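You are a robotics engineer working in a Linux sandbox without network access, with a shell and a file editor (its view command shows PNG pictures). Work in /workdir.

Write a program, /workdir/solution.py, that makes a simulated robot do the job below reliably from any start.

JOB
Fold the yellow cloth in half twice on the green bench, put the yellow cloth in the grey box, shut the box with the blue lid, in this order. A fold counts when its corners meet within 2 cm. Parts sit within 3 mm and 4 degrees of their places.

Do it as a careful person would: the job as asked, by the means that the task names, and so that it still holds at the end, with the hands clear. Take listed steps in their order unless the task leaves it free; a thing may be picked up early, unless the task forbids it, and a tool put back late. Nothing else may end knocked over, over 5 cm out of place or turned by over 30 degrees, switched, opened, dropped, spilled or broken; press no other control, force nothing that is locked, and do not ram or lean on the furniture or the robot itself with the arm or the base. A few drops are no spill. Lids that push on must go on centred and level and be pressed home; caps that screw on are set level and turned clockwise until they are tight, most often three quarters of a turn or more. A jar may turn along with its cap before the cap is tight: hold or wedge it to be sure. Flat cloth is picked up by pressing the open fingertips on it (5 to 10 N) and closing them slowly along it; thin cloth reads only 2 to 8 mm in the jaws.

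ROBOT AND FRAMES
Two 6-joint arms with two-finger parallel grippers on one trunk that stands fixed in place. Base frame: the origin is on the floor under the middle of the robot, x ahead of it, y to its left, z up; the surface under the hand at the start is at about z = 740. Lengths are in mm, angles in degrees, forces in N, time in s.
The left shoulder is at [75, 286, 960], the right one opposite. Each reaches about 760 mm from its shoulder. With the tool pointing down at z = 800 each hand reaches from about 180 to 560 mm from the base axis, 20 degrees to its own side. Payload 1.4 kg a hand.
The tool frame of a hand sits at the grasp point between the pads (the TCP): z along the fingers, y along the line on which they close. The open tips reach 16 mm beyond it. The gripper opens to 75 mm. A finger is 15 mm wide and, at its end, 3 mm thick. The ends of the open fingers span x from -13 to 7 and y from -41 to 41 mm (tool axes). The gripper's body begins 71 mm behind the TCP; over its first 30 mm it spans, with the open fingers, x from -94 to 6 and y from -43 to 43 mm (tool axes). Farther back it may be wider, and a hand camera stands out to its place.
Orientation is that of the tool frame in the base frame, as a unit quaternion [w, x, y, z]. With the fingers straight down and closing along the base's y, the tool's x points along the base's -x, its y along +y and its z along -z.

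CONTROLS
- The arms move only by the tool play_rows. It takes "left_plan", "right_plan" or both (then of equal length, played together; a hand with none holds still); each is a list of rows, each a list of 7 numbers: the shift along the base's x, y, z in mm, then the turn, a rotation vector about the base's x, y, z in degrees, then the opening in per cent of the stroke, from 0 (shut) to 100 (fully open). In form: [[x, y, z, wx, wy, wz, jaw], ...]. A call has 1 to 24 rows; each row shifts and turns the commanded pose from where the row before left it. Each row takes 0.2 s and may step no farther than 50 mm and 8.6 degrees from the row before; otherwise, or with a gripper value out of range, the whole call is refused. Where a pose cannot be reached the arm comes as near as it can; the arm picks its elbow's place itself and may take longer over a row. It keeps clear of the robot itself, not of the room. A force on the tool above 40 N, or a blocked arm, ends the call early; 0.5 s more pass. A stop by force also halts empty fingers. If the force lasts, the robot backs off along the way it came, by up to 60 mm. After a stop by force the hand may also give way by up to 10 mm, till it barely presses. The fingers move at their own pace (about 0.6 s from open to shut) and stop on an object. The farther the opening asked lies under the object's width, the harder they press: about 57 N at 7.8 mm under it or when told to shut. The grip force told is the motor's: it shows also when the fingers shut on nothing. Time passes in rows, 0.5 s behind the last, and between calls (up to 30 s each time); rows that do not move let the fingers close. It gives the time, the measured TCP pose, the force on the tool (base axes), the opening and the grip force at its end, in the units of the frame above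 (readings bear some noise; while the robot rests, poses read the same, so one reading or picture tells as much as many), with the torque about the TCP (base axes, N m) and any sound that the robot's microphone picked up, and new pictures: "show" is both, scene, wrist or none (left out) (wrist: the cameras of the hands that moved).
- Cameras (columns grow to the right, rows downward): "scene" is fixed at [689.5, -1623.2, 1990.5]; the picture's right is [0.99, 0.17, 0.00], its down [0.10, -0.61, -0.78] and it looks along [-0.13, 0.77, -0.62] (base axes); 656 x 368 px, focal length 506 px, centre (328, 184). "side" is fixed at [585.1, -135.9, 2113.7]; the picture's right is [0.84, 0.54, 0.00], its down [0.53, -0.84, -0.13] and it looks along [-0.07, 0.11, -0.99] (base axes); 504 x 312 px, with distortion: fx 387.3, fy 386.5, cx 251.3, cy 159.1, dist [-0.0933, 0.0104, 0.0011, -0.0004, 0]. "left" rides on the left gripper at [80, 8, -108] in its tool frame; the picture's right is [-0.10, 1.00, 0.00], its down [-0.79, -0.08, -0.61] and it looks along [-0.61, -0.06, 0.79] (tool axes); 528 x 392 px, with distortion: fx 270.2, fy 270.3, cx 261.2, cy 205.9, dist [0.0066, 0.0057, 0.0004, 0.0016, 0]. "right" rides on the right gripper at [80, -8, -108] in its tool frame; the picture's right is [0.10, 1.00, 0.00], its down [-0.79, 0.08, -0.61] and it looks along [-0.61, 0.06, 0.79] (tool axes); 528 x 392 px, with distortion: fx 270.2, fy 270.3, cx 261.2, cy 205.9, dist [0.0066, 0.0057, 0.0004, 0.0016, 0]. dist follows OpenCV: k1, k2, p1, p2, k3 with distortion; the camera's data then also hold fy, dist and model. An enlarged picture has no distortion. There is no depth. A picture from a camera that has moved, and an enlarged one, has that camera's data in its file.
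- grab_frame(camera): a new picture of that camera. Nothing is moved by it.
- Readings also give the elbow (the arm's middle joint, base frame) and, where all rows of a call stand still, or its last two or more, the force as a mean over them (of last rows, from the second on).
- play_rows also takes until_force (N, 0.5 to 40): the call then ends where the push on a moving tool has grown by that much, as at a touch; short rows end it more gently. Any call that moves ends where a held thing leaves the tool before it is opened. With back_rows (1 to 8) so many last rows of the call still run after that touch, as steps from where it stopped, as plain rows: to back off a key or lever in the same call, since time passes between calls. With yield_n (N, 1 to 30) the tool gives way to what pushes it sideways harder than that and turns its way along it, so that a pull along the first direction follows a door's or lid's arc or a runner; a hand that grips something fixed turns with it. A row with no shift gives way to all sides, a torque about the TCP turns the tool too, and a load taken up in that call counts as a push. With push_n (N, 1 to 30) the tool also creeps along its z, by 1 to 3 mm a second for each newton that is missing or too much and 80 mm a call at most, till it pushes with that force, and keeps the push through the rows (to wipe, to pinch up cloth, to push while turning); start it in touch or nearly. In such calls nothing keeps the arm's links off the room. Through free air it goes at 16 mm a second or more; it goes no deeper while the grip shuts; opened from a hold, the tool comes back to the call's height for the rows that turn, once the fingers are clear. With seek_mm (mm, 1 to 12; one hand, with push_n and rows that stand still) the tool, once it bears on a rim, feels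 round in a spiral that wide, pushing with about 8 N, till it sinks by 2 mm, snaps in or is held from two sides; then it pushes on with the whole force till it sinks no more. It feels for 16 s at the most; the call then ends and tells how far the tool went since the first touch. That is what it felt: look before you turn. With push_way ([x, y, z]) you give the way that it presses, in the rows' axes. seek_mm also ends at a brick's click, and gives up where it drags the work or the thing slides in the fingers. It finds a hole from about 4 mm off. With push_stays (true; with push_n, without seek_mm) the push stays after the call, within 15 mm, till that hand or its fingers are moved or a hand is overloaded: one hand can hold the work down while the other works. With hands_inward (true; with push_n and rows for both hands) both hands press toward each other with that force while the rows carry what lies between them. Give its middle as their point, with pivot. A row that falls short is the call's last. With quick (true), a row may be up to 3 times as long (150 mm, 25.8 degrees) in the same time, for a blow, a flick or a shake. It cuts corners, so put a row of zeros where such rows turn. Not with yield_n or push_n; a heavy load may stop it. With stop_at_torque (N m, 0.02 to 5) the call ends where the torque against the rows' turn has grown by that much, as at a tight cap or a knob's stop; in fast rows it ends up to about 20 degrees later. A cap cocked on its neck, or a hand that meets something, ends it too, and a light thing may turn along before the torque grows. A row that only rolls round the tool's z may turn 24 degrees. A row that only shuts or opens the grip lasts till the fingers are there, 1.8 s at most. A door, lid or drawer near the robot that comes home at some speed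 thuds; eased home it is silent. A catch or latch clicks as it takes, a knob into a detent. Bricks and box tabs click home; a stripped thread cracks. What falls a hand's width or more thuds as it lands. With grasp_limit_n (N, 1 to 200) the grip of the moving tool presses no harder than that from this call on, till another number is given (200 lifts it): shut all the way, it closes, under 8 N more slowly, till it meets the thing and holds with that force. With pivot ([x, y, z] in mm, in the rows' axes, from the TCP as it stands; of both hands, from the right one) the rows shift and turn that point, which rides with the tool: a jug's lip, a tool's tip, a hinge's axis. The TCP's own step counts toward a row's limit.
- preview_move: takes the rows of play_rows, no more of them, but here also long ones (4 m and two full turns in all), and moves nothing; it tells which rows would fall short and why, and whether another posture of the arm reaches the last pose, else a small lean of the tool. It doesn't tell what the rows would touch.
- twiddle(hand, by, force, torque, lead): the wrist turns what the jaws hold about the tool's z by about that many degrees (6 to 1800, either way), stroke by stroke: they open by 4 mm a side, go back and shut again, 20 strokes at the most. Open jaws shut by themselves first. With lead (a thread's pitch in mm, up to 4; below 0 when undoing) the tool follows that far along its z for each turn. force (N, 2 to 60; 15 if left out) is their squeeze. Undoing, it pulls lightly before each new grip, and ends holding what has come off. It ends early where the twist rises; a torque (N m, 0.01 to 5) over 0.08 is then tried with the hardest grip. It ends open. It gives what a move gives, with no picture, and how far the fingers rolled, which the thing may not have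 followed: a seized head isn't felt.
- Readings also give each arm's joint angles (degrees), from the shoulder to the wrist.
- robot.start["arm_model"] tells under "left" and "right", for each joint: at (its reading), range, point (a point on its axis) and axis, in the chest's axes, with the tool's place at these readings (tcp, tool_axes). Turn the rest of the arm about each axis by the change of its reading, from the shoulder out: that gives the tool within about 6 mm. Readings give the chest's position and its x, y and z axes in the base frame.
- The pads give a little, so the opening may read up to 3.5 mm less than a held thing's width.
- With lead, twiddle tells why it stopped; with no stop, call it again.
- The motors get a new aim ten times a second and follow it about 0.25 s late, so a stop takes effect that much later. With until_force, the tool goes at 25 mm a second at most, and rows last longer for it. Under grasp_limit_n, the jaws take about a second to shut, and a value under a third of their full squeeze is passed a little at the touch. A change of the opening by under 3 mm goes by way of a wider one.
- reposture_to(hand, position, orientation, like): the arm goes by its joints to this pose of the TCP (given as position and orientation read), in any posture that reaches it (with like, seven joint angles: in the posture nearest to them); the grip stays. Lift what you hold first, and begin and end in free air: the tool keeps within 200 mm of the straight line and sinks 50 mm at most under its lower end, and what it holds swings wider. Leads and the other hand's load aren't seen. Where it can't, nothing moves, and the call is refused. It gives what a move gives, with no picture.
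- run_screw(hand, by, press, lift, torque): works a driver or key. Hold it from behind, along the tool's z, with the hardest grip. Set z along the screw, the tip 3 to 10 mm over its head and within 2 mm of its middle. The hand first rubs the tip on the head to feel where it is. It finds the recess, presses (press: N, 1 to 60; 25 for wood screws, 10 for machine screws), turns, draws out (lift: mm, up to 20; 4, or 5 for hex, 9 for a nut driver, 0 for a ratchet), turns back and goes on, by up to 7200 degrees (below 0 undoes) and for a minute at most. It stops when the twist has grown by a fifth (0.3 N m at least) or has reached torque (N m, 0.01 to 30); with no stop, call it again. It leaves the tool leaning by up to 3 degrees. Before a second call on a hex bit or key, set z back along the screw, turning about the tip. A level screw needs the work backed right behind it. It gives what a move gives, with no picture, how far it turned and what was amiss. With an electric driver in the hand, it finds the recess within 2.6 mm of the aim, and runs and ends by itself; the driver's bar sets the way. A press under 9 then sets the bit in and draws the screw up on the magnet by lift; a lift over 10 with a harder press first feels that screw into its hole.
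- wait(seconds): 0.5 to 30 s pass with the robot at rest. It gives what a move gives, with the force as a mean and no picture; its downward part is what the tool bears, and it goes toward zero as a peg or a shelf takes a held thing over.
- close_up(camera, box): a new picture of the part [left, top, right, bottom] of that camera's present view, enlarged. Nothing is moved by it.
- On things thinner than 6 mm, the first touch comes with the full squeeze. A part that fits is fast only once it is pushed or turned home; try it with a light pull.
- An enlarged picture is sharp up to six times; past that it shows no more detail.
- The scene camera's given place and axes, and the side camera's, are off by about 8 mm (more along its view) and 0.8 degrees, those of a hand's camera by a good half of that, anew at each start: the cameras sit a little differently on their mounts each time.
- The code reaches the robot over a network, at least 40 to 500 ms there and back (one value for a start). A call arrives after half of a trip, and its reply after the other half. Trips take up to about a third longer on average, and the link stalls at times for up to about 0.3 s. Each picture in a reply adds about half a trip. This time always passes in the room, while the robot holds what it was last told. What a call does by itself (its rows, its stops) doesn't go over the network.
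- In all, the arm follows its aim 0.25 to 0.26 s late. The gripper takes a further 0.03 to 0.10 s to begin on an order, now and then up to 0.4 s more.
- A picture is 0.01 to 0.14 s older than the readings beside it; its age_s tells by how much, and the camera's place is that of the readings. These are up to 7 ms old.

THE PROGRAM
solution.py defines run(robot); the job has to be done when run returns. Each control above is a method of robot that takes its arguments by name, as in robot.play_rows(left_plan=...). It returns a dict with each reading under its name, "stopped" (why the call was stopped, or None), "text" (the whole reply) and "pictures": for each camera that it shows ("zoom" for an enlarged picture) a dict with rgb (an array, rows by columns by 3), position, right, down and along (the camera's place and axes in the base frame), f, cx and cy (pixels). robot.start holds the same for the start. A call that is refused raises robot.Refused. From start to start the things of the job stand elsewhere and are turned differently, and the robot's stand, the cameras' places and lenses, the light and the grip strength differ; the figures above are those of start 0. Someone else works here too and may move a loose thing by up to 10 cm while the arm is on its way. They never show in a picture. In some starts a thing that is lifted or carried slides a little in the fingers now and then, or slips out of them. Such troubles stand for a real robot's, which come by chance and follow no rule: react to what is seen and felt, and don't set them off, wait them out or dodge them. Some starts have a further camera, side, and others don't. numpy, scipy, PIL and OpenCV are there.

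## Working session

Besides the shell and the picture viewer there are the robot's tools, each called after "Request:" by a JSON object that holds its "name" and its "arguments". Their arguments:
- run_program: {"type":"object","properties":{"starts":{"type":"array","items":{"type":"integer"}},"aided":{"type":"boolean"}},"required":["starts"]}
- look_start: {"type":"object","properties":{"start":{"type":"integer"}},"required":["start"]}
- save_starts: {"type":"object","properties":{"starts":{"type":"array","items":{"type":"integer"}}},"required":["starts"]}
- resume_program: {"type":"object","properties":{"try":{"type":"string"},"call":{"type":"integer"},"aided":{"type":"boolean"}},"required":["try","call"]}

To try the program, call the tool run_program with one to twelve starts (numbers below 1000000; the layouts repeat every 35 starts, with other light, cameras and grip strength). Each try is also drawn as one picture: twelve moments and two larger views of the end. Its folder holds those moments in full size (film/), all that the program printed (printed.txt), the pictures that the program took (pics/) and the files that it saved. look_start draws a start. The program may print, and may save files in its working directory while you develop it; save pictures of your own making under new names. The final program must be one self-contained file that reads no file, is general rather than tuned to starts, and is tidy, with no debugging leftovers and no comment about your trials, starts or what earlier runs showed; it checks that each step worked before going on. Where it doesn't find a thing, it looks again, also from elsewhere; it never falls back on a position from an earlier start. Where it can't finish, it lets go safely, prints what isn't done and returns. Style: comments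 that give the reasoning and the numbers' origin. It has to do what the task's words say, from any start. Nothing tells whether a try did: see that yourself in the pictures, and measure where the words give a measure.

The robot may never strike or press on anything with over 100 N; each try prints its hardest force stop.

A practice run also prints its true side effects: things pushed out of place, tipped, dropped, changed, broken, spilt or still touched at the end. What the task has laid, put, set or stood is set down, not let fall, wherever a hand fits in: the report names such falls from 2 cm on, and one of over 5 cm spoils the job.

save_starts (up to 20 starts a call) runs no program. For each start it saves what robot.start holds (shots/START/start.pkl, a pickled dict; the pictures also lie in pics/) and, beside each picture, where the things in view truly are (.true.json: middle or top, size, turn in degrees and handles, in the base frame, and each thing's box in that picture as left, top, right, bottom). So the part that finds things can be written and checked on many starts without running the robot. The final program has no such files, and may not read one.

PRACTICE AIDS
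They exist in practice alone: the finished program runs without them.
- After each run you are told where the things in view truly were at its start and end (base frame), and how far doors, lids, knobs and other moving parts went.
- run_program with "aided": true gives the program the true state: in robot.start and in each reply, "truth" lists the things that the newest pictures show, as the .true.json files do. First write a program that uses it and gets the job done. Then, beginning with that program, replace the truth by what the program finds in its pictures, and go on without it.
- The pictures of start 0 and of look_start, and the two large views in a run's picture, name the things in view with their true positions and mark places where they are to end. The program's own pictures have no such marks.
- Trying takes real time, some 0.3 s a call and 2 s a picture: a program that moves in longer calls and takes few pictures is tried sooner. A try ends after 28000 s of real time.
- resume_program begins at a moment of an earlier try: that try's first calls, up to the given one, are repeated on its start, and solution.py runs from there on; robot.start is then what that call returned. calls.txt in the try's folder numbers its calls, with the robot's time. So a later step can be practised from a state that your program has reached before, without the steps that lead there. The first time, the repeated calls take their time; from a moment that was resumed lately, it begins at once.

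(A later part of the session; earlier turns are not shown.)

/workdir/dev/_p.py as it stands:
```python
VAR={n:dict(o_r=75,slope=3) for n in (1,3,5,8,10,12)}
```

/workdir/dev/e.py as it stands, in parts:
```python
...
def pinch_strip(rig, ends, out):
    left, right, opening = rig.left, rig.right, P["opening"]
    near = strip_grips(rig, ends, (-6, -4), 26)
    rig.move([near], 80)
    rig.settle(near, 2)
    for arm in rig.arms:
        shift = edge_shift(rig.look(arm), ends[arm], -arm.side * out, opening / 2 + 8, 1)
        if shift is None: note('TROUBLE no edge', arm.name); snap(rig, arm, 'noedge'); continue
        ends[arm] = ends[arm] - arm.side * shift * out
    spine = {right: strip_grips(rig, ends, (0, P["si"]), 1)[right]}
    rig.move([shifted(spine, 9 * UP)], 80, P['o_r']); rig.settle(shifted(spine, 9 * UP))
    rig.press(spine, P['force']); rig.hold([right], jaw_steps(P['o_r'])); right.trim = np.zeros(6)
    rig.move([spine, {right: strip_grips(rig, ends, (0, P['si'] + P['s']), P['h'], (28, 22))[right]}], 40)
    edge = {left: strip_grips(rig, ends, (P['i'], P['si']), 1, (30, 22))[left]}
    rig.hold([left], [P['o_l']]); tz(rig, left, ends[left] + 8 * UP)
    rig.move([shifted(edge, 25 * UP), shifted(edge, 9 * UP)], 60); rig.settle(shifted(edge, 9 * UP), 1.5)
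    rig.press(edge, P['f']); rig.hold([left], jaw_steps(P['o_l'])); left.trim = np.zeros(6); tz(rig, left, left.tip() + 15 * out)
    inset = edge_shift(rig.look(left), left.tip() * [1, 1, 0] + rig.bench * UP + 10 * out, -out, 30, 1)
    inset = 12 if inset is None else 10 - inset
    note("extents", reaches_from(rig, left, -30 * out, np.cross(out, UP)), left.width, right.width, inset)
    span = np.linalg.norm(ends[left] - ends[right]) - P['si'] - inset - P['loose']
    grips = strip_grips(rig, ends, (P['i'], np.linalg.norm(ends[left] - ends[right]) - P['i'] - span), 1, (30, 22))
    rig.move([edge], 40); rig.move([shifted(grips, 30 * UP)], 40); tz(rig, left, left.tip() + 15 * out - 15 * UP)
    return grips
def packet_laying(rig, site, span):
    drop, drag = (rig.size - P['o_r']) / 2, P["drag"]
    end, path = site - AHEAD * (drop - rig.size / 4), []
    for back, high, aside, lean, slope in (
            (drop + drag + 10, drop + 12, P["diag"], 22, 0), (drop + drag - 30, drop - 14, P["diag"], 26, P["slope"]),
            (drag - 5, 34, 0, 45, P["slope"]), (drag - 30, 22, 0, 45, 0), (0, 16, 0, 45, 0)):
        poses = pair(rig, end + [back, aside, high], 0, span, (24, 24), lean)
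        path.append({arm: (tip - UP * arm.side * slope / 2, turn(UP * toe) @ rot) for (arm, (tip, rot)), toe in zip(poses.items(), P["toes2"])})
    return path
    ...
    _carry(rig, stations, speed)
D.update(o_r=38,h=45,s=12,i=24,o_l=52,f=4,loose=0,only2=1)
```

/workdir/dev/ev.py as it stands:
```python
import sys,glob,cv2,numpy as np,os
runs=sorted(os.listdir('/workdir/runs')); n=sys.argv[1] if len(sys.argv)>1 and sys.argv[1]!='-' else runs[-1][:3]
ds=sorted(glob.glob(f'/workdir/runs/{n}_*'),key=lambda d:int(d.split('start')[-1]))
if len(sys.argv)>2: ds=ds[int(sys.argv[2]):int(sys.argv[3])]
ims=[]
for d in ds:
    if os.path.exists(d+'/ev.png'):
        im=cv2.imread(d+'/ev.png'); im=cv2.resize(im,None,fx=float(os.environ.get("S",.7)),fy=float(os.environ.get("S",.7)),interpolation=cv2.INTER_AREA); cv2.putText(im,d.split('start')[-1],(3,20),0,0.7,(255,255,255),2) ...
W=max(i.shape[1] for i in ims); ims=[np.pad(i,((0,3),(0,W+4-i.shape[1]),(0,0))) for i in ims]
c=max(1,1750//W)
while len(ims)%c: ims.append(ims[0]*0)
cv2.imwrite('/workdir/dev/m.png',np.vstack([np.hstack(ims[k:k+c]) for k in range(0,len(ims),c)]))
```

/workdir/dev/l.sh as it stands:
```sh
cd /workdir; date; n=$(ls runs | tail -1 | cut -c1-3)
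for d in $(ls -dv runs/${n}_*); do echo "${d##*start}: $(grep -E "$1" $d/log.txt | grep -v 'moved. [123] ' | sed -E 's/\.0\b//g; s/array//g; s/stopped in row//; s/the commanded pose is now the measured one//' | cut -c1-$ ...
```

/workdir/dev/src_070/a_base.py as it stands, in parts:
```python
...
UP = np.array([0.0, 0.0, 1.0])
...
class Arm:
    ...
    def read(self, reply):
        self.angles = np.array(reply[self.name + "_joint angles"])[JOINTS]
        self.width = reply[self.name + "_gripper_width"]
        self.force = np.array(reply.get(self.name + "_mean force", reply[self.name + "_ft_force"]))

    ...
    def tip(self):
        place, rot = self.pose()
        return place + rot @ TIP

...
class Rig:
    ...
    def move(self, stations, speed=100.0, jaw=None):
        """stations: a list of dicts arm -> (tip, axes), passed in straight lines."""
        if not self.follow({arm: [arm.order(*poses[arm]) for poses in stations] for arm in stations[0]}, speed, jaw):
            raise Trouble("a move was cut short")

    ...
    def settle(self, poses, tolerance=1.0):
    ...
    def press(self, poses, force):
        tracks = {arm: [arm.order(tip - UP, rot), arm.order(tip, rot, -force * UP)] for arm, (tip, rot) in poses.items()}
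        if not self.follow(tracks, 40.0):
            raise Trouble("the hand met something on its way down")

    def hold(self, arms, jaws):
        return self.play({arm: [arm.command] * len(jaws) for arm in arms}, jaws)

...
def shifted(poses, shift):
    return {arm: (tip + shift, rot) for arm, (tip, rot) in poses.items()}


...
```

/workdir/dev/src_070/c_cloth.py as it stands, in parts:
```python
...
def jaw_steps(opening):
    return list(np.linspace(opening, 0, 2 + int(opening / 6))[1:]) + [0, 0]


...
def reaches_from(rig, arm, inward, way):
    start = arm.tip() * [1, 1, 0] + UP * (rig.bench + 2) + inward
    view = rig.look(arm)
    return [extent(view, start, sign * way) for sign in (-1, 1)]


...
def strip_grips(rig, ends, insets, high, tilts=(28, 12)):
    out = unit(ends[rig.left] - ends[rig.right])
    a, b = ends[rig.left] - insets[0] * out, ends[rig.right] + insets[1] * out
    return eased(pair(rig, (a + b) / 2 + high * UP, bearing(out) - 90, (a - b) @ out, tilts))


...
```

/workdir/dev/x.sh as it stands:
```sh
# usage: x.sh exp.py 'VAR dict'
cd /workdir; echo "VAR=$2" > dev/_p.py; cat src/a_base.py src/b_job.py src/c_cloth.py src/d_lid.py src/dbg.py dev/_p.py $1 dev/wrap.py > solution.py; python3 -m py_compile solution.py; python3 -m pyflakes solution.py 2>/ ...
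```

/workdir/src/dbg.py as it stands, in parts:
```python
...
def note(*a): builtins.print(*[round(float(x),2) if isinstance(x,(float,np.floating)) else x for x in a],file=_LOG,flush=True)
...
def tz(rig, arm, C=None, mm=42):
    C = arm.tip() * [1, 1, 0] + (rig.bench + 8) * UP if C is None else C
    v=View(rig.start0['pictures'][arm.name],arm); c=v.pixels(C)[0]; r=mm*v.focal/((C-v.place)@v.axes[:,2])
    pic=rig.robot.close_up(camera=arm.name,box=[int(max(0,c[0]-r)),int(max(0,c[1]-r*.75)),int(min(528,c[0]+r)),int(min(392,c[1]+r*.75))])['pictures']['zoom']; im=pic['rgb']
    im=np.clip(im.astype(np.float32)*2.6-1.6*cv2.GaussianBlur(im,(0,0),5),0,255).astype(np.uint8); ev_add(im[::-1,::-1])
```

Request:
{"name": "run_program", "arguments": {"starts": [0,1,2,3,4,5,7,8,9,10,11,12]}}

```text
start 0: the program ran to its end; ended at 147 s after 85 calls; force stops 0; side effects: none; picture: runs/077_start0/film.png
truly, at the start (base frame, mm): yellow cloth middle [379.0, -26.0, 741.0]; green bench top [549.0, 0.0, 740.0], turned -90.0 degrees; box top [400.0, -320.0, 744.0], turned -90.0 degrees; blue lid middle [392.0, 344.0, 758.0], turned -119.0 degrees; grey box middle [400.0, -320.0, 762.0], turned -90.0 degrees
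truly, at the end (base frame, mm): yellow cloth middle [436.0, 4.0, 746.0]; green bench top [549.0, 0.0, 740.0], turned -90.0 degrees; box top [400.0, -320.0, 744.0], turned -90.0 degrees; blue lid middle [392.0, 344.0, 758.0], turned -119.0 degrees; grey box middle [400.0, -320.0, 762.0], turned -90.0 degrees

start 1: the program ran to its end; ended at 132 s after 81 calls; force stops 0; side effects: none; picture: runs/077_start1/film.png
truly, at the start (base frame, mm): yellow cloth middle [479.0, -72.0, 741.0]; green bench top [599.0, -50.0, 740.0], turned -90.0 degrees; box top [450.0, -370.0, 744.0], turned -90.0 degrees; blue lid middle [436.0, 246.0, 758.0], turned 1.0 degrees; grey box middle [450.0, -370.0, 762.0], turned -90.0 degrees
truly, at the end (base frame, mm): yellow cloth middle [444.0, -17.0, 749.0]; green bench top [599.0, -50.0, 740.0], turned -90.0 degrees; box top [450.0, -370.0, 744.0], turned -90.0 degrees; blue lid middle [436.0, 246.0, 758.0], turned 1.0 degrees; grey box middle [450.0, -370.0, 762.0], turned -90.0 degrees

start 2: the program ran to its end; ended at 130 s after 81 calls; force stops 0; side effects: none; picture: runs/077_start2/film.png
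truly, at the start (base frame, mm): yellow cloth middle [447.0, -26.0, 741.0]; green bench top [549.0, -50.0, 740.0], turned -90.0 degrees; box top [400.0, -370.0, 744.0], turned -90.0 degrees; blue lid middle [412.0, 326.0, 758.0], turned -103.0 degrees; grey box middle [400.0, -370.0, 762.0], turned -90.0 degrees
truly, at the end (base frame, mm): yellow cloth middle [437.0, -22.0, 747.0]; green bench top [549.0, -50.0, 740.0], turned -90.0 degrees; box top [400.0, -370.0, 744.0], turned -90.0 degrees; blue lid middle [412.0, 326.0, 758.0], turned -103.0 degrees; grey box middle [400.0, -370.0, 762.0], turned -90.0 degrees

start 3: the program ran to its end; ended at 144 s after 84 calls; force stops 0; side effects: none; picture: runs/077_start3/film.png
truly, at the start (base frame, mm): yellow cloth middle [392.0, 21.0, 741.0]; green bench top [549.0, 0.0, 740.0], turned -90.0 degrees; box top [400.0, -320.0, 744.0], turned -90.0 degrees; blue lid middle [432.0, 356.0, 758.0], turned 54.0 degrees; grey box middle [400.0, -320.0, 762.0], turned -90.0 degrees
truly, at the end (base frame, mm): yellow cloth middle [440.0, 16.0, 747.0]; green bench top [549.0, 0.0, 740.0], turned -90.0 degrees; box top [400.0, -320.0, 744.0], turned -90.0 degrees; blue lid middle [432.0, 356.0, 758.0], turned 54.0 degrees; grey box middle [400.0, -320.0, 762.0], turned -90.0 degrees

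start 4: the program ran to its end; ended at 129 s after 82 calls; force stops 0; side effects: none; picture: runs/077_start4/film.png
truly, at the start (base frame, mm): yellow cloth middle [375.0, 2.0, 741.0]; green bench top [549.0, 0.0, 740.0], turned -90.0 degrees; box top [400.0, -320.0, 744.0], turned -90.0 degrees; blue lid middle [519.0, 420.0, 758.0], turned 106.0 degrees; grey box middle [400.0, -320.0, 762.0], turned -90.0 degrees
truly, at the end (base frame, mm): yellow cloth middle [426.0, 6.0, 747.0]; green bench top [549.0, 0.0, 740.0], turned -90.0 degrees; box top [400.0, -320.0, 744.0], turned -90.0 degrees; blue lid middle [519.0, 420.0, 758.0], turned 106.0 degrees; grey box middle [400.0, -320.0, 762.0], turned -90.0 degrees

start 5: the program ran to its end; ended at 209 s after 89 calls; force stops 0; side effects: none; picture: runs/077_start5/film.png
truly, at the start (base frame, mm): yellow cloth middle [485.0, -31.0, 741.0]; green bench top [649.0, 0.0, 740.0], turned -90.0 degrees; box top [500.0, -320.0, 744.0], turned -90.0 degrees; blue lid middle [489.0, 315.0, 758.0], turned -133.0 degrees; grey box middle [500.0, -320.0, 762.0], turned -90.0 degrees
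truly, at the end (base frame, mm): yellow cloth middle [443.0, -3.0, 746.0]; green bench top [649.0, 0.0, 740.0], turned -90.0 degrees; box top [500.0, -320.0, 744.0], turned -90.0 degrees; blue lid middle [489.0, 315.0, 758.0], turned -133.0 degrees; grey box middle [500.0, -320.0, 762.0], turned -90.0 degrees

start 7: the program ran to its end; ended at 157 s after 85 calls; force stops 0; side effects: none; picture: runs/077_start7/film.png
truly, at the start (base frame, mm): yellow cloth middle [515.0, -38.0, 741.0]; green bench top [649.0, -50.0, 740.0], turned -90.0 degrees; box top [500.0, -370.0, 744.0], turned -90.0 degrees; blue lid middle [479.0, 251.0, 758.0], turned -159.0 degrees; grey box middle [500.0, -370.0, 762.0], turned -90.0 degrees
truly, at the end (base frame, mm): yellow cloth middle [457.0, -22.0, 746.0]; green bench top [649.0, -50.0, 740.0], turned -90.0 degrees; box top [500.0, -370.0, 744.0], turned -90.0 degrees; blue lid middle [479.0, 251.0, 758.0], turned -159.0 degrees; grey box middle [500.0, -370.0, 762.0], turned -90.0 degrees

start 8: the program ran to its end; ended at 131 s after 84 calls; force stops 0; side effects: none; picture: runs/077_start8/film.png
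truly, at the start (base frame, mm): yellow cloth middle [514.0, -42.0, 741.0]; green bench top [649.0, -50.0, 740.0], turned -90.0 degrees; box top [500.0, -370.0, 744.0], turned -90.0 degrees; blue lid middle [570.0, 317.0, 758.0], turned 94.0 degrees; grey box middle [500.0, -370.0, 762.0], turned -90.0 degrees
truly, at the end (base frame, mm): yellow cloth middle [478.0, -37.0, 750.0]; green bench top [649.0, -50.0, 740.0], turned -90.0 degrees; box top [500.0, -370.0, 744.0], turned -90.0 degrees; blue lid middle [570.0, 317.0, 758.0], turned 94.0 degrees; grey box middle [500.0, -370.0, 762.0], turned -90.0 degrees

start 9: the program ran to its end; ended at 104 s after 69 calls; force stops 0; side effects: gc cloth is still touched; picture: runs/077_start9/film.png
truly, at the start (base frame, mm): yellow cloth middle [396.0, -46.0, 741.0]; green bench top [549.0, 0.0, 740.0], turned -90.0 degrees; box top [400.0, -320.0, 744.0], turned -90.0 degrees; blue lid middle [459.0, 301.0, 758.0], turned -161.0 degrees; grey box middle [400.0, -320.0, 762.0], turned -90.0 degrees
truly, at the end (base frame, mm): yellow cloth middle [386.0, -2.0, 777.0]; green bench top [549.0, 0.0, 740.0], turned -90.0 degrees; box top [400.0, -320.0, 744.0], turned -90.0 degrees; blue lid middle [459.0, 301.0, 758.0], turned -161.0 degrees; grey box middle [400.0, -320.0, 762.0], turned -90.0 degrees
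fold: the cloth slipped out of the fingers

start 10: the program ran to its end; ended at 143 s after 76 calls; force stops 0; side effects: none; picture: runs/077_start10/film.png
truly, at the start (base frame, mm): yellow cloth middle [380.0, -56.0, 741.0]; green bench top [549.0, -50.0, 740.0], turned -90.0 degrees; box top [400.0, -370.0, 744.0], turned -90.0 degrees; blue lid middle [454.0, 301.0, 758.0], turned 178.0 degrees; grey box middle [400.0, -370.0, 762.0], turned -90.0 degrees
truly, at the end (base frame, mm): yellow cloth middle [453.0, -59.0, 752.0]; green bench top [549.0, -50.0, 740.0], turned -90.0 degrees; box top [400.0, -370.0, 744.0], turned -90.0 degrees; blue lid middle [454.0, 301.0, 758.0], turned 178.0 degrees; grey box middle [400.0, -370.0, 762.0], turned -90.0 degrees
fold: the cloth lies crumpled

start 11: the program ran to its end; ended at 162 s after 81 calls; force stops 0; side effects: none; picture: runs/077_start11/film.png
truly, at the start (base frame, mm): yellow cloth middle [448.0, -67.0, 741.0]; green bench top [549.0, -100.0, 740.0], turned -90.0 degrees; box top [400.0, -420.0, 744.0], turned -90.0 degrees; blue lid middle [377.0, 327.0, 758.0], turned 161.0 degrees; grey box middle [400.0, -420.0, 762.0], turned -90.0 degrees
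truly, at the end (base frame, mm): yellow cloth middle [438.0, -41.0, 746.0]; green bench top [549.0, -100.0, 740.0], turned -90.0 degrees; box top [400.0, -420.0, 744.0], turned -90.0 degrees; blue lid middle [377.0, 327.0, 758.0], turned 161.0 degrees; grey box middle [400.0, -420.0, 762.0], turned -90.0 degrees

start 12: the program ran to its end; ended at 134 s after 85 calls; force stops 0; side effects: none; picture: runs/077_start12/film.png
truly, at the start (base frame, mm): yellow cloth middle [458.0, -19.0, 741.0]; green bench top [599.0, 0.0, 740.0], turned -90.0 degrees; box top [450.0, -320.0, 744.0], turned -90.0 degrees; blue lid middle [472.0, 371.0, 758.0], turned 111.0 degrees; grey box middle [450.0, -320.0, 762.0], turned -90.0 degrees
truly, at the end (base frame, mm): yellow cloth middle [446.0, 11.0, 746.0]; green bench top [599.0, 0.0, 740.0], turned -90.0 degrees; box top [450.0, -320.0, 744.0], turned -90.0 degrees; blue lid middle [472.0, 371.0, 758.0], turned 111.0 degrees; grey box middle [450.0, -320.0, 762.0], turned -90.0 degrees
```

```bash
cd /workdir && W=90 bash dev/l.sh 'TROUBLE|^extents|regrip |arch|VAR'; S=.55 python3 dev/ev.py -
```

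```text
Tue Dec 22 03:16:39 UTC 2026
0: VAR {}|extents [128, 117] 2.9 2.2 6.22|
1: VAR {}|extents [120, 119] 3.6 1.9 5.79|
2: VAR {}|extents [124, 124] 10.8 2 11.52|
3: VAR {}|extents [122, 118] 3.3 2.3 4.65|
4: VAR {}|extents [119, 119] 4 2.1 7.14|
5: VAR {}|extents [126, 119] 3.8 1.8 19.14|
7: VAR {}|extents [131, 124] 3.2 1.8 14.45|
8: VAR {}|extents [135, 127] 4.8 1.8 25.16|
9: VAR {}|extents [144, 140] 2.4 0 24.44|TROUBLE fold the cloth slipped out of the fingers|
10: VAR {}|extents [132, 118] 2.4 1.7 2.45|TROUBLE fold the cloth lies crumpled|
11: VAR {}|extents [130, 121] 3.1 1.8 2.62|
12: VAR {}|extents [120, 114] 3.2 1.9 6.53|
```

View /workdir/dev/m.png

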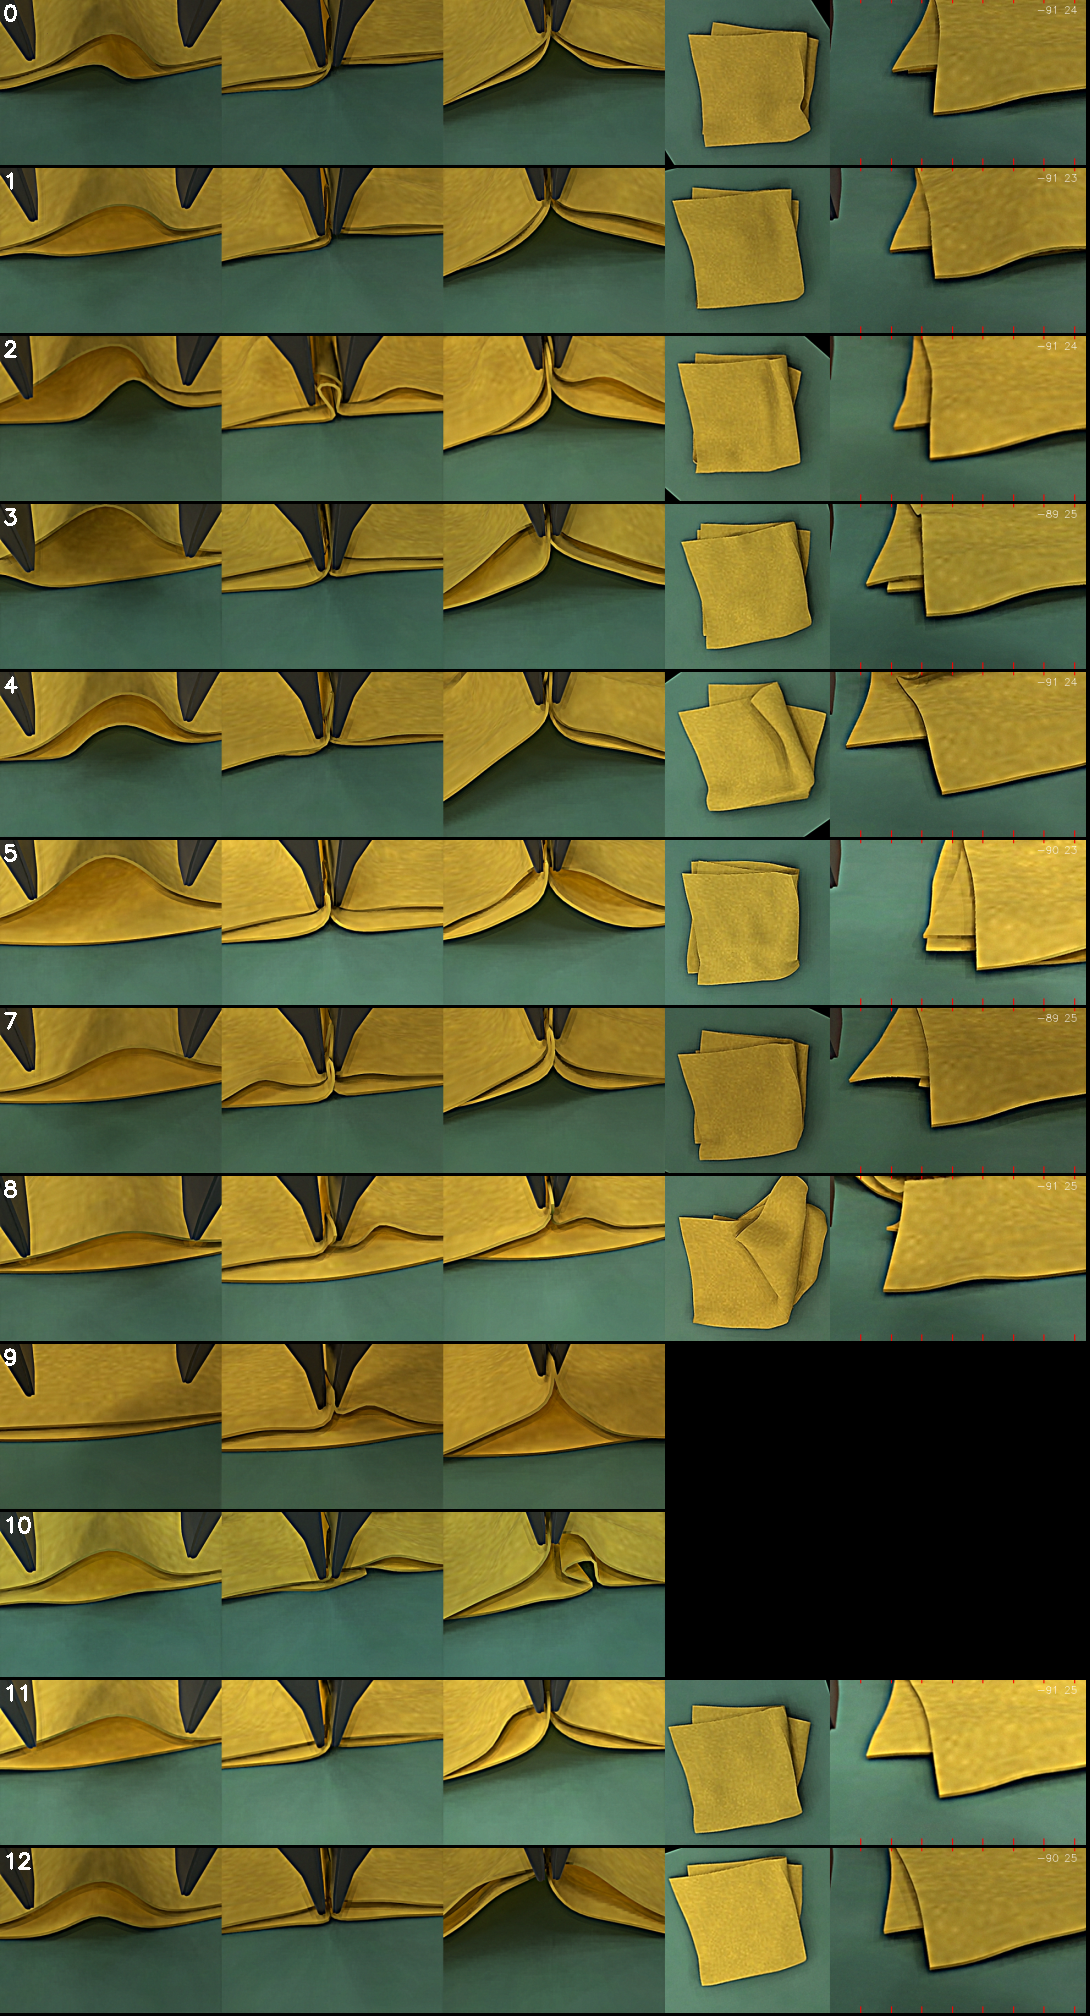

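```bash
cd /workdir && sed -i 's/^D.update(o_r=38,h=45,s=12,i=24,o_l=52,f=4,loose=0,only2=1)/D.update(o_r=75,h=45,s=12,i=26,o_l=52,f=4,loose=0,only2=1,slope=3)/' dev/e.py && bash dev/x.sh dev/e.py "{**{n:dict(o_l=66) for n in (1,3,5,8)},**{n:dict(diag=0,h=35) for n in (2,7,10,12)}}"
```

```text
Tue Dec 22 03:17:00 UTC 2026
```

Request:
{"name": "run_program", "arguments": {"starts": [0,1,2,3,4,5,7,8,9,10,11,12], "aided": true}}

```text
start 0: the program ran to its end; ended at 145 s after 87 calls; force stops 0; side effects: none; picture: runs/078_start0/film.png
truly, at the start (base frame, mm): yellow cloth middle [379.0, -26.0, 741.0]; green bench top [549.0, 0.0, 740.0], turned -90.0 degrees; box top [400.0, -320.0, 744.0], turned -90.0 degrees; blue lid middle [392.0, 344.0, 758.0], turned -119.0 degrees; grey box middle [400.0, -320.0, 762.0], turned -90.0 degrees
truly, at the end (base frame, mm): yellow cloth middle [440.0, 9.0, 747.0]; green bench top [549.0, 0.0, 740.0], turned -90.0 degrees; box top [400.0, -320.0, 744.0], turned -90.0 degrees; blue lid middle [392.0, 344.0, 758.0], turned -119.0 degrees; grey box middle [400.0, -320.0, 762.0], turned -90.0 degrees

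start 1: the program ran to its end; ended at 142 s after 85 calls; force stops 0; side effects: none; picture: runs/078_start1/film.png
truly, at the start (base frame, mm): yellow cloth middle [479.0, -72.0, 741.0]; green bench top [599.0, -50.0, 740.0], turned -90.0 degrees; box top [450.0, -370.0, 744.0], turned -90.0 degrees; blue lid middle [436.0, 246.0, 758.0], turned 1.0 degrees; grey box middle [450.0, -370.0, 762.0], turned -90.0 degrees
truly, at the end (base frame, mm): yellow cloth middle [449.0, -26.0, 745.0]; green bench top [599.0, -50.0, 740.0], turned -90.0 degrees; box top [450.0, -370.0, 744.0], turned -90.0 degrees; blue lid middle [436.0, 246.0, 758.0], turned 1.0 degrees; grey box middle [450.0, -370.0, 762.0], turned -90.0 degrees

start 2: the program ran to its end; ended at 135 s after 86 calls; force stops 0; side effects: none; picture: runs/078_start2/film.png
truly, at the start (base frame, mm): yellow cloth middle [447.0, -26.0, 741.0]; green bench top [549.0, -50.0, 740.0], turned -90.0 degrees; box top [400.0, -370.0, 744.0], turned -90.0 degrees; blue lid middle [412.0, 326.0, 758.0], turned -103.0 degrees; grey box middle [400.0, -370.0, 762.0], turned -90.0 degrees
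truly, at the end (base frame, mm): yellow cloth middle [442.0, -31.0, 748.0]; green bench top [549.0, -50.0, 740.0], turned -90.0 degrees; box top [400.0, -370.0, 744.0], turned -90.0 degrees; blue lid middle [412.0, 326.0, 758.0], turned -103.0 degrees; grey box middle [400.0, -370.0, 762.0], turned -90.0 degrees

start 3: the program ran to its end; ended at 140 s after 80 calls; force stops 0; side effects: none; picture: runs/078_start3/film.png
truly, at the start (base frame, mm): yellow cloth middle [392.0, 21.0, 741.0]; green bench top [549.0, 0.0, 740.0], turned -90.0 degrees; box top [400.0, -320.0, 744.0], turned -90.0 degrees; blue lid middle [432.0, 356.0, 758.0], turned 54.0 degrees; grey box middle [400.0, -320.0, 762.0], turned -90.0 degrees
truly, at the end (base frame, mm): yellow cloth middle [445.0, 20.0, 745.0]; green bench top [549.0, 0.0, 740.0], turned -90.0 degrees; box top [400.0, -320.0, 744.0], turned -90.0 degrees; blue lid middle [432.0, 356.0, 758.0], turned 54.0 degrees; grey box middle [400.0, -320.0, 762.0], turned -90.0 degrees

start 4: the program ran to its end; ended at 122 s after 84 calls; force stops 0; side effects: none; picture: runs/078_start4/film.png
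truly, at the start (base frame, mm): yellow cloth middle [375.0, 2.0, 741.0]; green bench top [549.0, 0.0, 740.0], turned -90.0 degrees; box top [400.0, -320.0, 744.0], turned -90.0 degrees; blue lid middle [519.0, 420.0, 758.0], turned 106.0 degrees; grey box middle [400.0, -320.0, 762.0], turned -90.0 degrees
truly, at the end (base frame, mm): yellow cloth middle [427.0, 3.0, 747.0]; green bench top [549.0, 0.0, 740.0], turned -90.0 degrees; box top [400.0, -320.0, 744.0], turned -90.0 degrees; blue lid middle [519.0, 420.0, 758.0], turned 106.0 degrees; grey box middle [400.0, -320.0, 762.0], turned -90.0 degrees

start 5: the program ran to its end; ended at 192 s after 86 calls; force stops 0; side effects: none; picture: runs/078_start5/film.png
truly, at the start (base frame, mm): yellow cloth middle [485.0, -31.0, 741.0]; green bench top [649.0, 0.0, 740.0], turned -90.0 degrees; box top [500.0, -320.0, 744.0], turned -90.0 degrees; blue lid middle [489.0, 315.0, 758.0], turned -133.0 degrees; grey box middle [500.0, -320.0, 762.0], turned -90.0 degrees
truly, at the end (base frame, mm): yellow cloth middle [429.0, -1.0, 747.0]; green bench top [649.0, 0.0, 740.0], turned -90.0 degrees; box top [500.0, -320.0, 744.0], turned -90.0 degrees; blue lid middle [489.0, 315.0, 758.0], turned -133.0 degrees; grey box middle [500.0, -320.0, 762.0], turned -90.0 degrees

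start 7: the program ran to its end; ended at 160 s after 85 calls; force stops 0; side effects: none; picture: runs/078_start7/film.png
truly, at the start (base frame, mm): yellow cloth middle [515.0, -38.0, 741.0]; green bench top [649.0, -50.0, 740.0], turned -90.0 degrees; box top [500.0, -370.0, 744.0], turned -90.0 degrees; blue lid middle [479.0, 251.0, 758.0], turned -159.0 degrees; grey box middle [500.0, -370.0, 762.0], turned -90.0 degrees
truly, at the end (base frame, mm): yellow cloth middle [463.0, -6.0, 744.0]; green bench top [649.0, -50.0, 740.0], turned -90.0 degrees; box top [500.0, -370.0, 744.0], turned -90.0 degrees; blue lid middle [479.0, 251.0, 758.0], turned -159.0 degrees; grey box middle [500.0, -370.0, 762.0], turned -90.0 degrees

start 8: the program ran to its end; ended at 133 s after 84 calls; force stops 0; side effects: none; picture: runs/078_start8/film.png
truly, at the start (base frame, mm): yellow cloth middle [514.0, -42.0, 741.0]; green bench top [649.0, -50.0, 740.0], turned -90.0 degrees; box top [500.0, -370.0, 744.0], turned -90.0 degrees; blue lid middle [570.0, 317.0, 758.0], turned 94.0 degrees; grey box middle [500.0, -370.0, 762.0], turned -90.0 degrees
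truly, at the end (base frame, mm): yellow cloth middle [465.0, -16.0, 748.0]; green bench top [649.0, -50.0, 740.0], turned -90.0 degrees; box top [500.0, -370.0, 744.0], turned -90.0 degrees; blue lid middle [570.0, 317.0, 758.0], turned 94.0 degrees; grey box middle [500.0, -370.0, 762.0], turned -90.0 degrees

start 9: the program ran to its end; ended at 123 s after 81 calls; force stops 0; side effects: none; picture: runs/078_start9/film.png
truly, at the start (base frame, mm): yellow cloth middle [396.0, -46.0, 741.0]; green bench top [549.0, 0.0, 740.0], turned -90.0 degrees; box top [400.0, -320.0, 744.0], turned -90.0 degrees; blue lid middle [459.0, 301.0, 758.0], turned -161.0 degrees; grey box middle [400.0, -320.0, 762.0], turned -90.0 degrees
truly, at the end (base frame, mm): yellow cloth middle [442.0, 31.0, 745.0]; green bench top [549.0, 0.0, 740.0], turned -90.0 degrees; box top [400.0, -320.0, 744.0], turned -90.0 degrees; blue lid middle [459.0, 301.0, 758.0], turned -161.0 degrees; grey box middle [400.0, -320.0, 762.0], turned -90.0 degrees

start 10: the program ran to its end; ended at 166 s after 87 calls; force stops 0; side effects: none; picture: runs/078_start10/film.png
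truly, at the start (base frame, mm): yellow cloth middle [380.0, -56.0, 741.0]; green bench top [549.0, -50.0, 740.0], turned -90.0 degrees; box top [400.0, -370.0, 744.0], turned -90.0 degrees; blue lid middle [454.0, 301.0, 758.0], turned 178.0 degrees; grey box middle [400.0, -370.0, 762.0], turned -90.0 degrees
truly, at the end (base frame, mm): yellow cloth middle [454.0, -41.0, 748.0]; green bench top [549.0, -50.0, 740.0], turned -90.0 degrees; box top [400.0, -370.0, 744.0], turned -90.0 degrees; blue lid middle [454.0, 301.0, 758.0], turned 178.0 degrees; grey box middle [400.0, -370.0, 762.0], turned -90.0 degrees

start 11: the program ran to its end; ended at 126 s after 72 calls; force stops 0; side effects: gc cloth is still touched; picture: runs/078_start11/film.png
truly, at the start (base frame, mm): yellow cloth middle [448.0, -67.0, 741.0]; green bench top [549.0, -100.0, 740.0], turned -90.0 degrees; box top [400.0, -420.0, 744.0], turned -90.0 degrees; blue lid middle [377.0, 327.0, 758.0], turned 161.0 degrees; grey box middle [400.0, -420.0, 762.0], turned -90.0 degrees
truly, at the end (base frame, mm): yellow cloth middle [441.0, -40.0, 803.0]; green bench top [549.0, -100.0, 740.0], turned -90.0 degrees; box top [400.0, -420.0, 744.0], turned -90.0 degrees; blue lid middle [377.0, 327.0, 758.0], turned 161.0 degrees; grey box middle [400.0, -420.0, 762.0], turned -90.0 degrees
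fold: the cloth slipped out of the fingers

start 12: the program ran to its end; ended at 137 s after 87 calls; force stops 0; side effects: none; picture: runs/078_start12/film.png
truly, at the start (base frame, mm): yellow cloth middle [458.0, -19.0, 741.0]; green bench top [599.0, 0.0, 740.0], turned -90.0 degrees; box top [450.0, -320.0, 744.0], turned -90.0 degrees; blue lid middle [472.0, 371.0, 758.0], turned 111.0 degrees; grey box middle [450.0, -320.0, 762.0], turned -90.0 degrees
truly, at the end (base frame, mm): yellow cloth middle [451.0, 4.0, 750.0]; green bench top [599.0, 0.0, 740.0], turned -90.0 degrees; box top [450.0, -320.0, 744.0], turned -90.0 degrees; blue lid middle [472.0, 371.0, 758.0], turned 111.0 degrees; grey box middle [450.0, -320.0, 762.0], turned -90.0 degrees
```

```bash
cd /workdir && W=90 bash dev/l.sh 'TROUBLE|^extents|regrip |arch|VAR'; S=.55 python3 dev/ev.py -
```

```text
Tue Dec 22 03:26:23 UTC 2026
0: VAR {}|extents [110, 102] 3.8 3.3 1.92|
1: VAR {'o_l': 66}|extents [106, 101] 9.9 3.5 5.79|
2: VAR {'diag': 0, 'h': 35}|extents [117, 117] 3.8 3.2 -3.21|
3: VAR {'o_l': 66}|extents [104, 115] 4.1 3.3 3.56|
4: VAR {}|extents [116, 102] 9.2 3.1 6.07|
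5: VAR {'o_l': 66}|extents [107, 100] 3.7 2.7 -2.23|
7: VAR {'diag': 0, 'h': 35}|extents [105, 107] 6.4 3 14.95|
8: VAR {'o_l': 66}|extents [110, 103] 3.6 7.5 10.74|
9: VAR {}|extents [107, 110] 3.5 2.6 10.22|
10: VAR {'diag': 0, 'h': 35}|extents [115, 131] 7.8 3.2 4.33|
11: VAR {}|extents [136, 131] 0.3 4.7 12|TROUBLE fold the cloth slipped out of the fingers|
12: VAR {'diag': 0, 'h': 35}|extents [118, 113] 3.4 3.1 12|
```

View /workdir/dev/m.png

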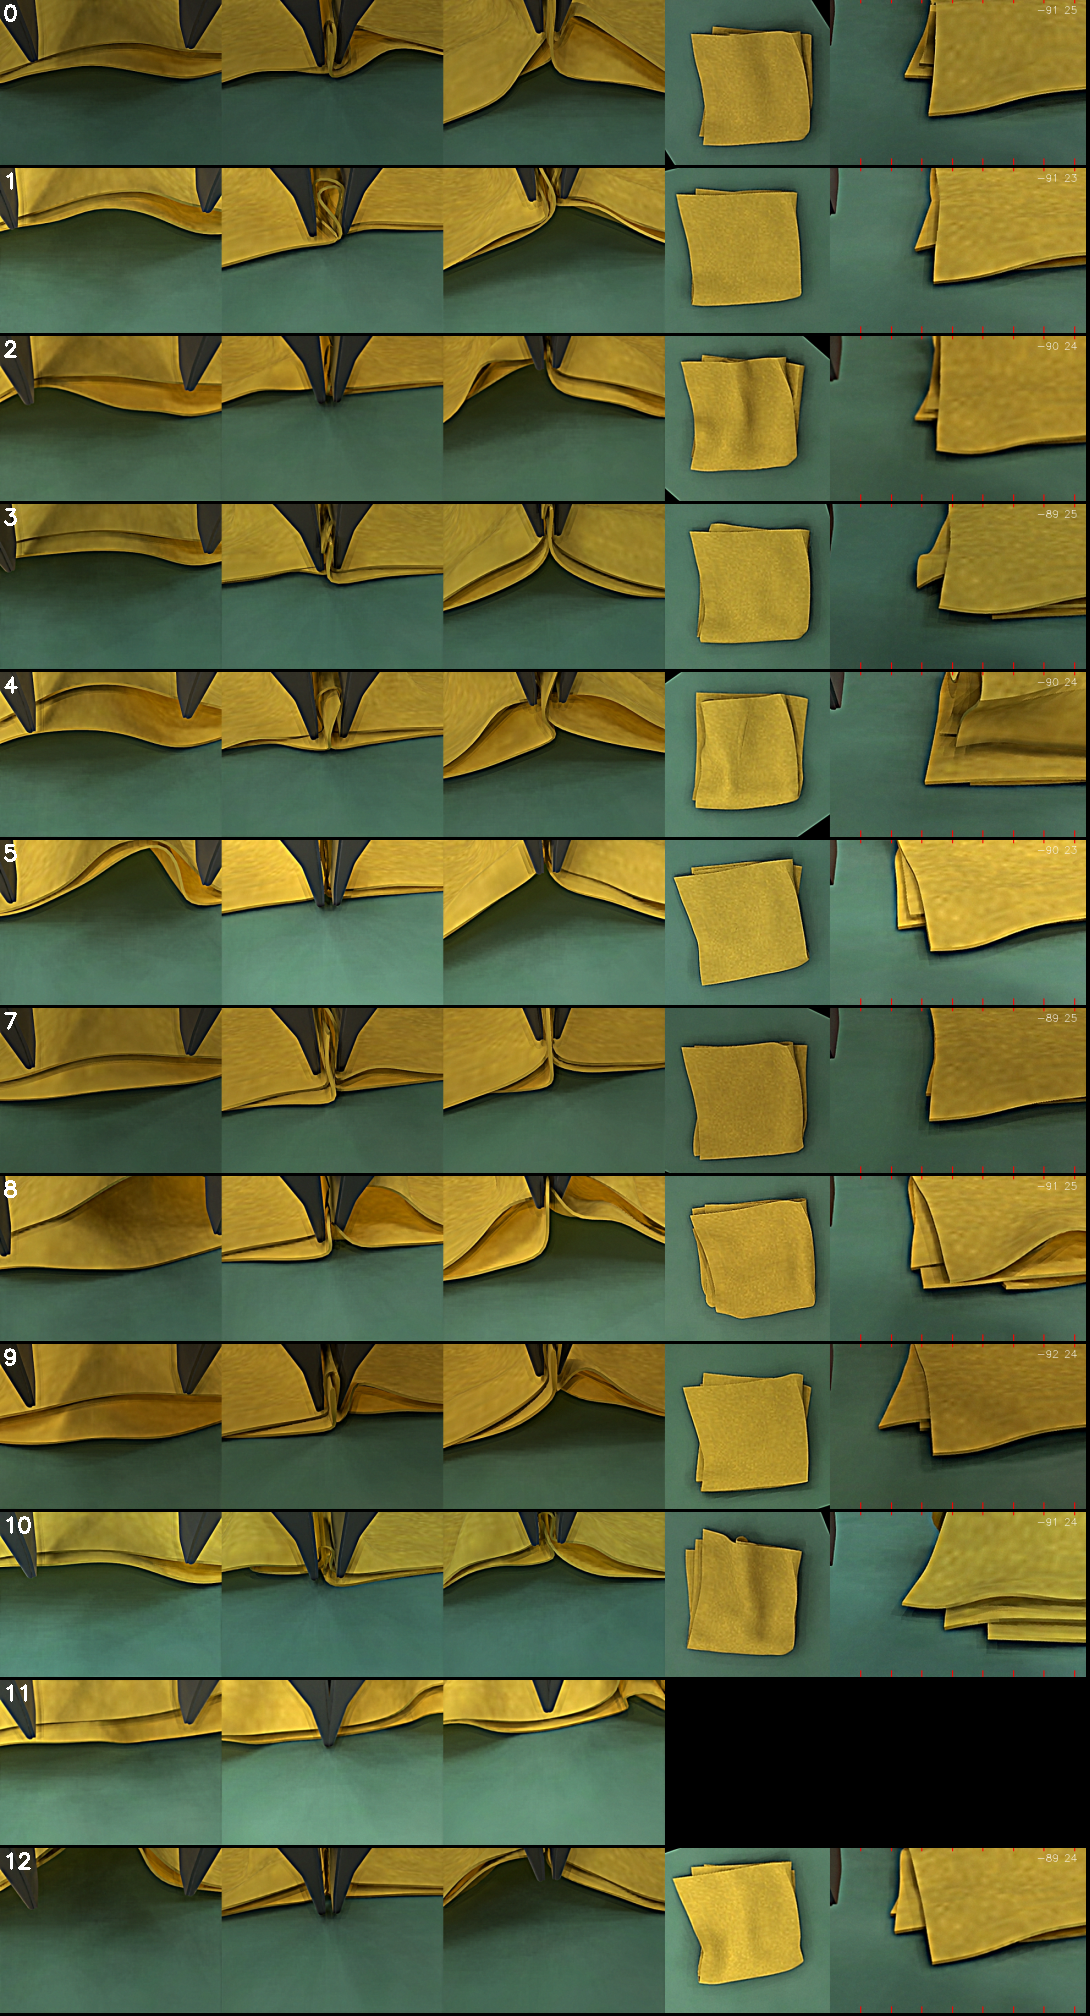

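```bash
cd /workdir && cp dev/e.py dev/e33.py && python3 - <<'E'
s=open('dev/e.py').read()
a=s.index("    spine = {right: strip_grips(rig, ends, (0, P[\"si\"]), 1)[right]}"); b=s.index("def packet_laying")
s=s[:a]+'''    grips = strip_grips(rig, ends, (P['i'], P['si']), 1, (30, 12))
    rig.hold([right], [P['o_r']]); rig.hold([left], [P['o_l']])
    rig.move([shifted(grips, 9 * UP)], 60); rig.settle(shifted(grips, 9 * UP))
    rig.press({left: grips[left]}, P['f']); rig.press({right: grips[right]}, P['force'])
    rig.hold([right], jaw_steps(P['o_r'])); right.trim = np.zeros(6)
    span = np.linalg.norm(grips[left][0] - grips[right][0]); s = span - math.sqrt(span ** 2 - 37 ** 2 - P['h'] ** 2) + P['s']
    rig.move([{right: strip_grips(rig, ends, (0, P['si'] + d), h, (30, t))[right]} for d, h, t in ((3, 1, 14), (s, P['h'], 24))], 40)
    tz(rig, left, ends[left] + 8 * UP)
    rig.hold([left], jaw_steps(P['o_l'])); left.trim = np.zeros(6); tz(rig, left, left.tip() + 15 * out)
    note("extents", reaches_from(rig, left, -30 * out, np.cross(out, UP)), left.width, right.width)
    grips = strip_grips(rig, ends, (P['i'], P['si']), 1, (30, 22))
    rig.move([{left: grips[left]}], 40); rig.move([shifted(grips, 30 * UP)], 40); tz(rig, left, left.tip() + 15 * out - 15 * UP)
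    return grips
'''+s[b:]
s=s.replace("D.update(o_r=75,h=45,s=12,i=26,o_l=52,f=4,loose=0,only2=1,slope=3)","D.update(o_r=75,h=20,s=0,i=13,o_l=75,f=4,only2=1,slope=0)")
open('dev/e.py','w').write(s)
E
bash dev/x.sh dev/e.py "{**{n:dict(h=40) for n in (1,3,5,8)},**{n:dict(o_l=45,h=40,slope=-8) for n in (2,7,10,12)}}"
```

```text
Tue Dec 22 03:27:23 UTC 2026
```

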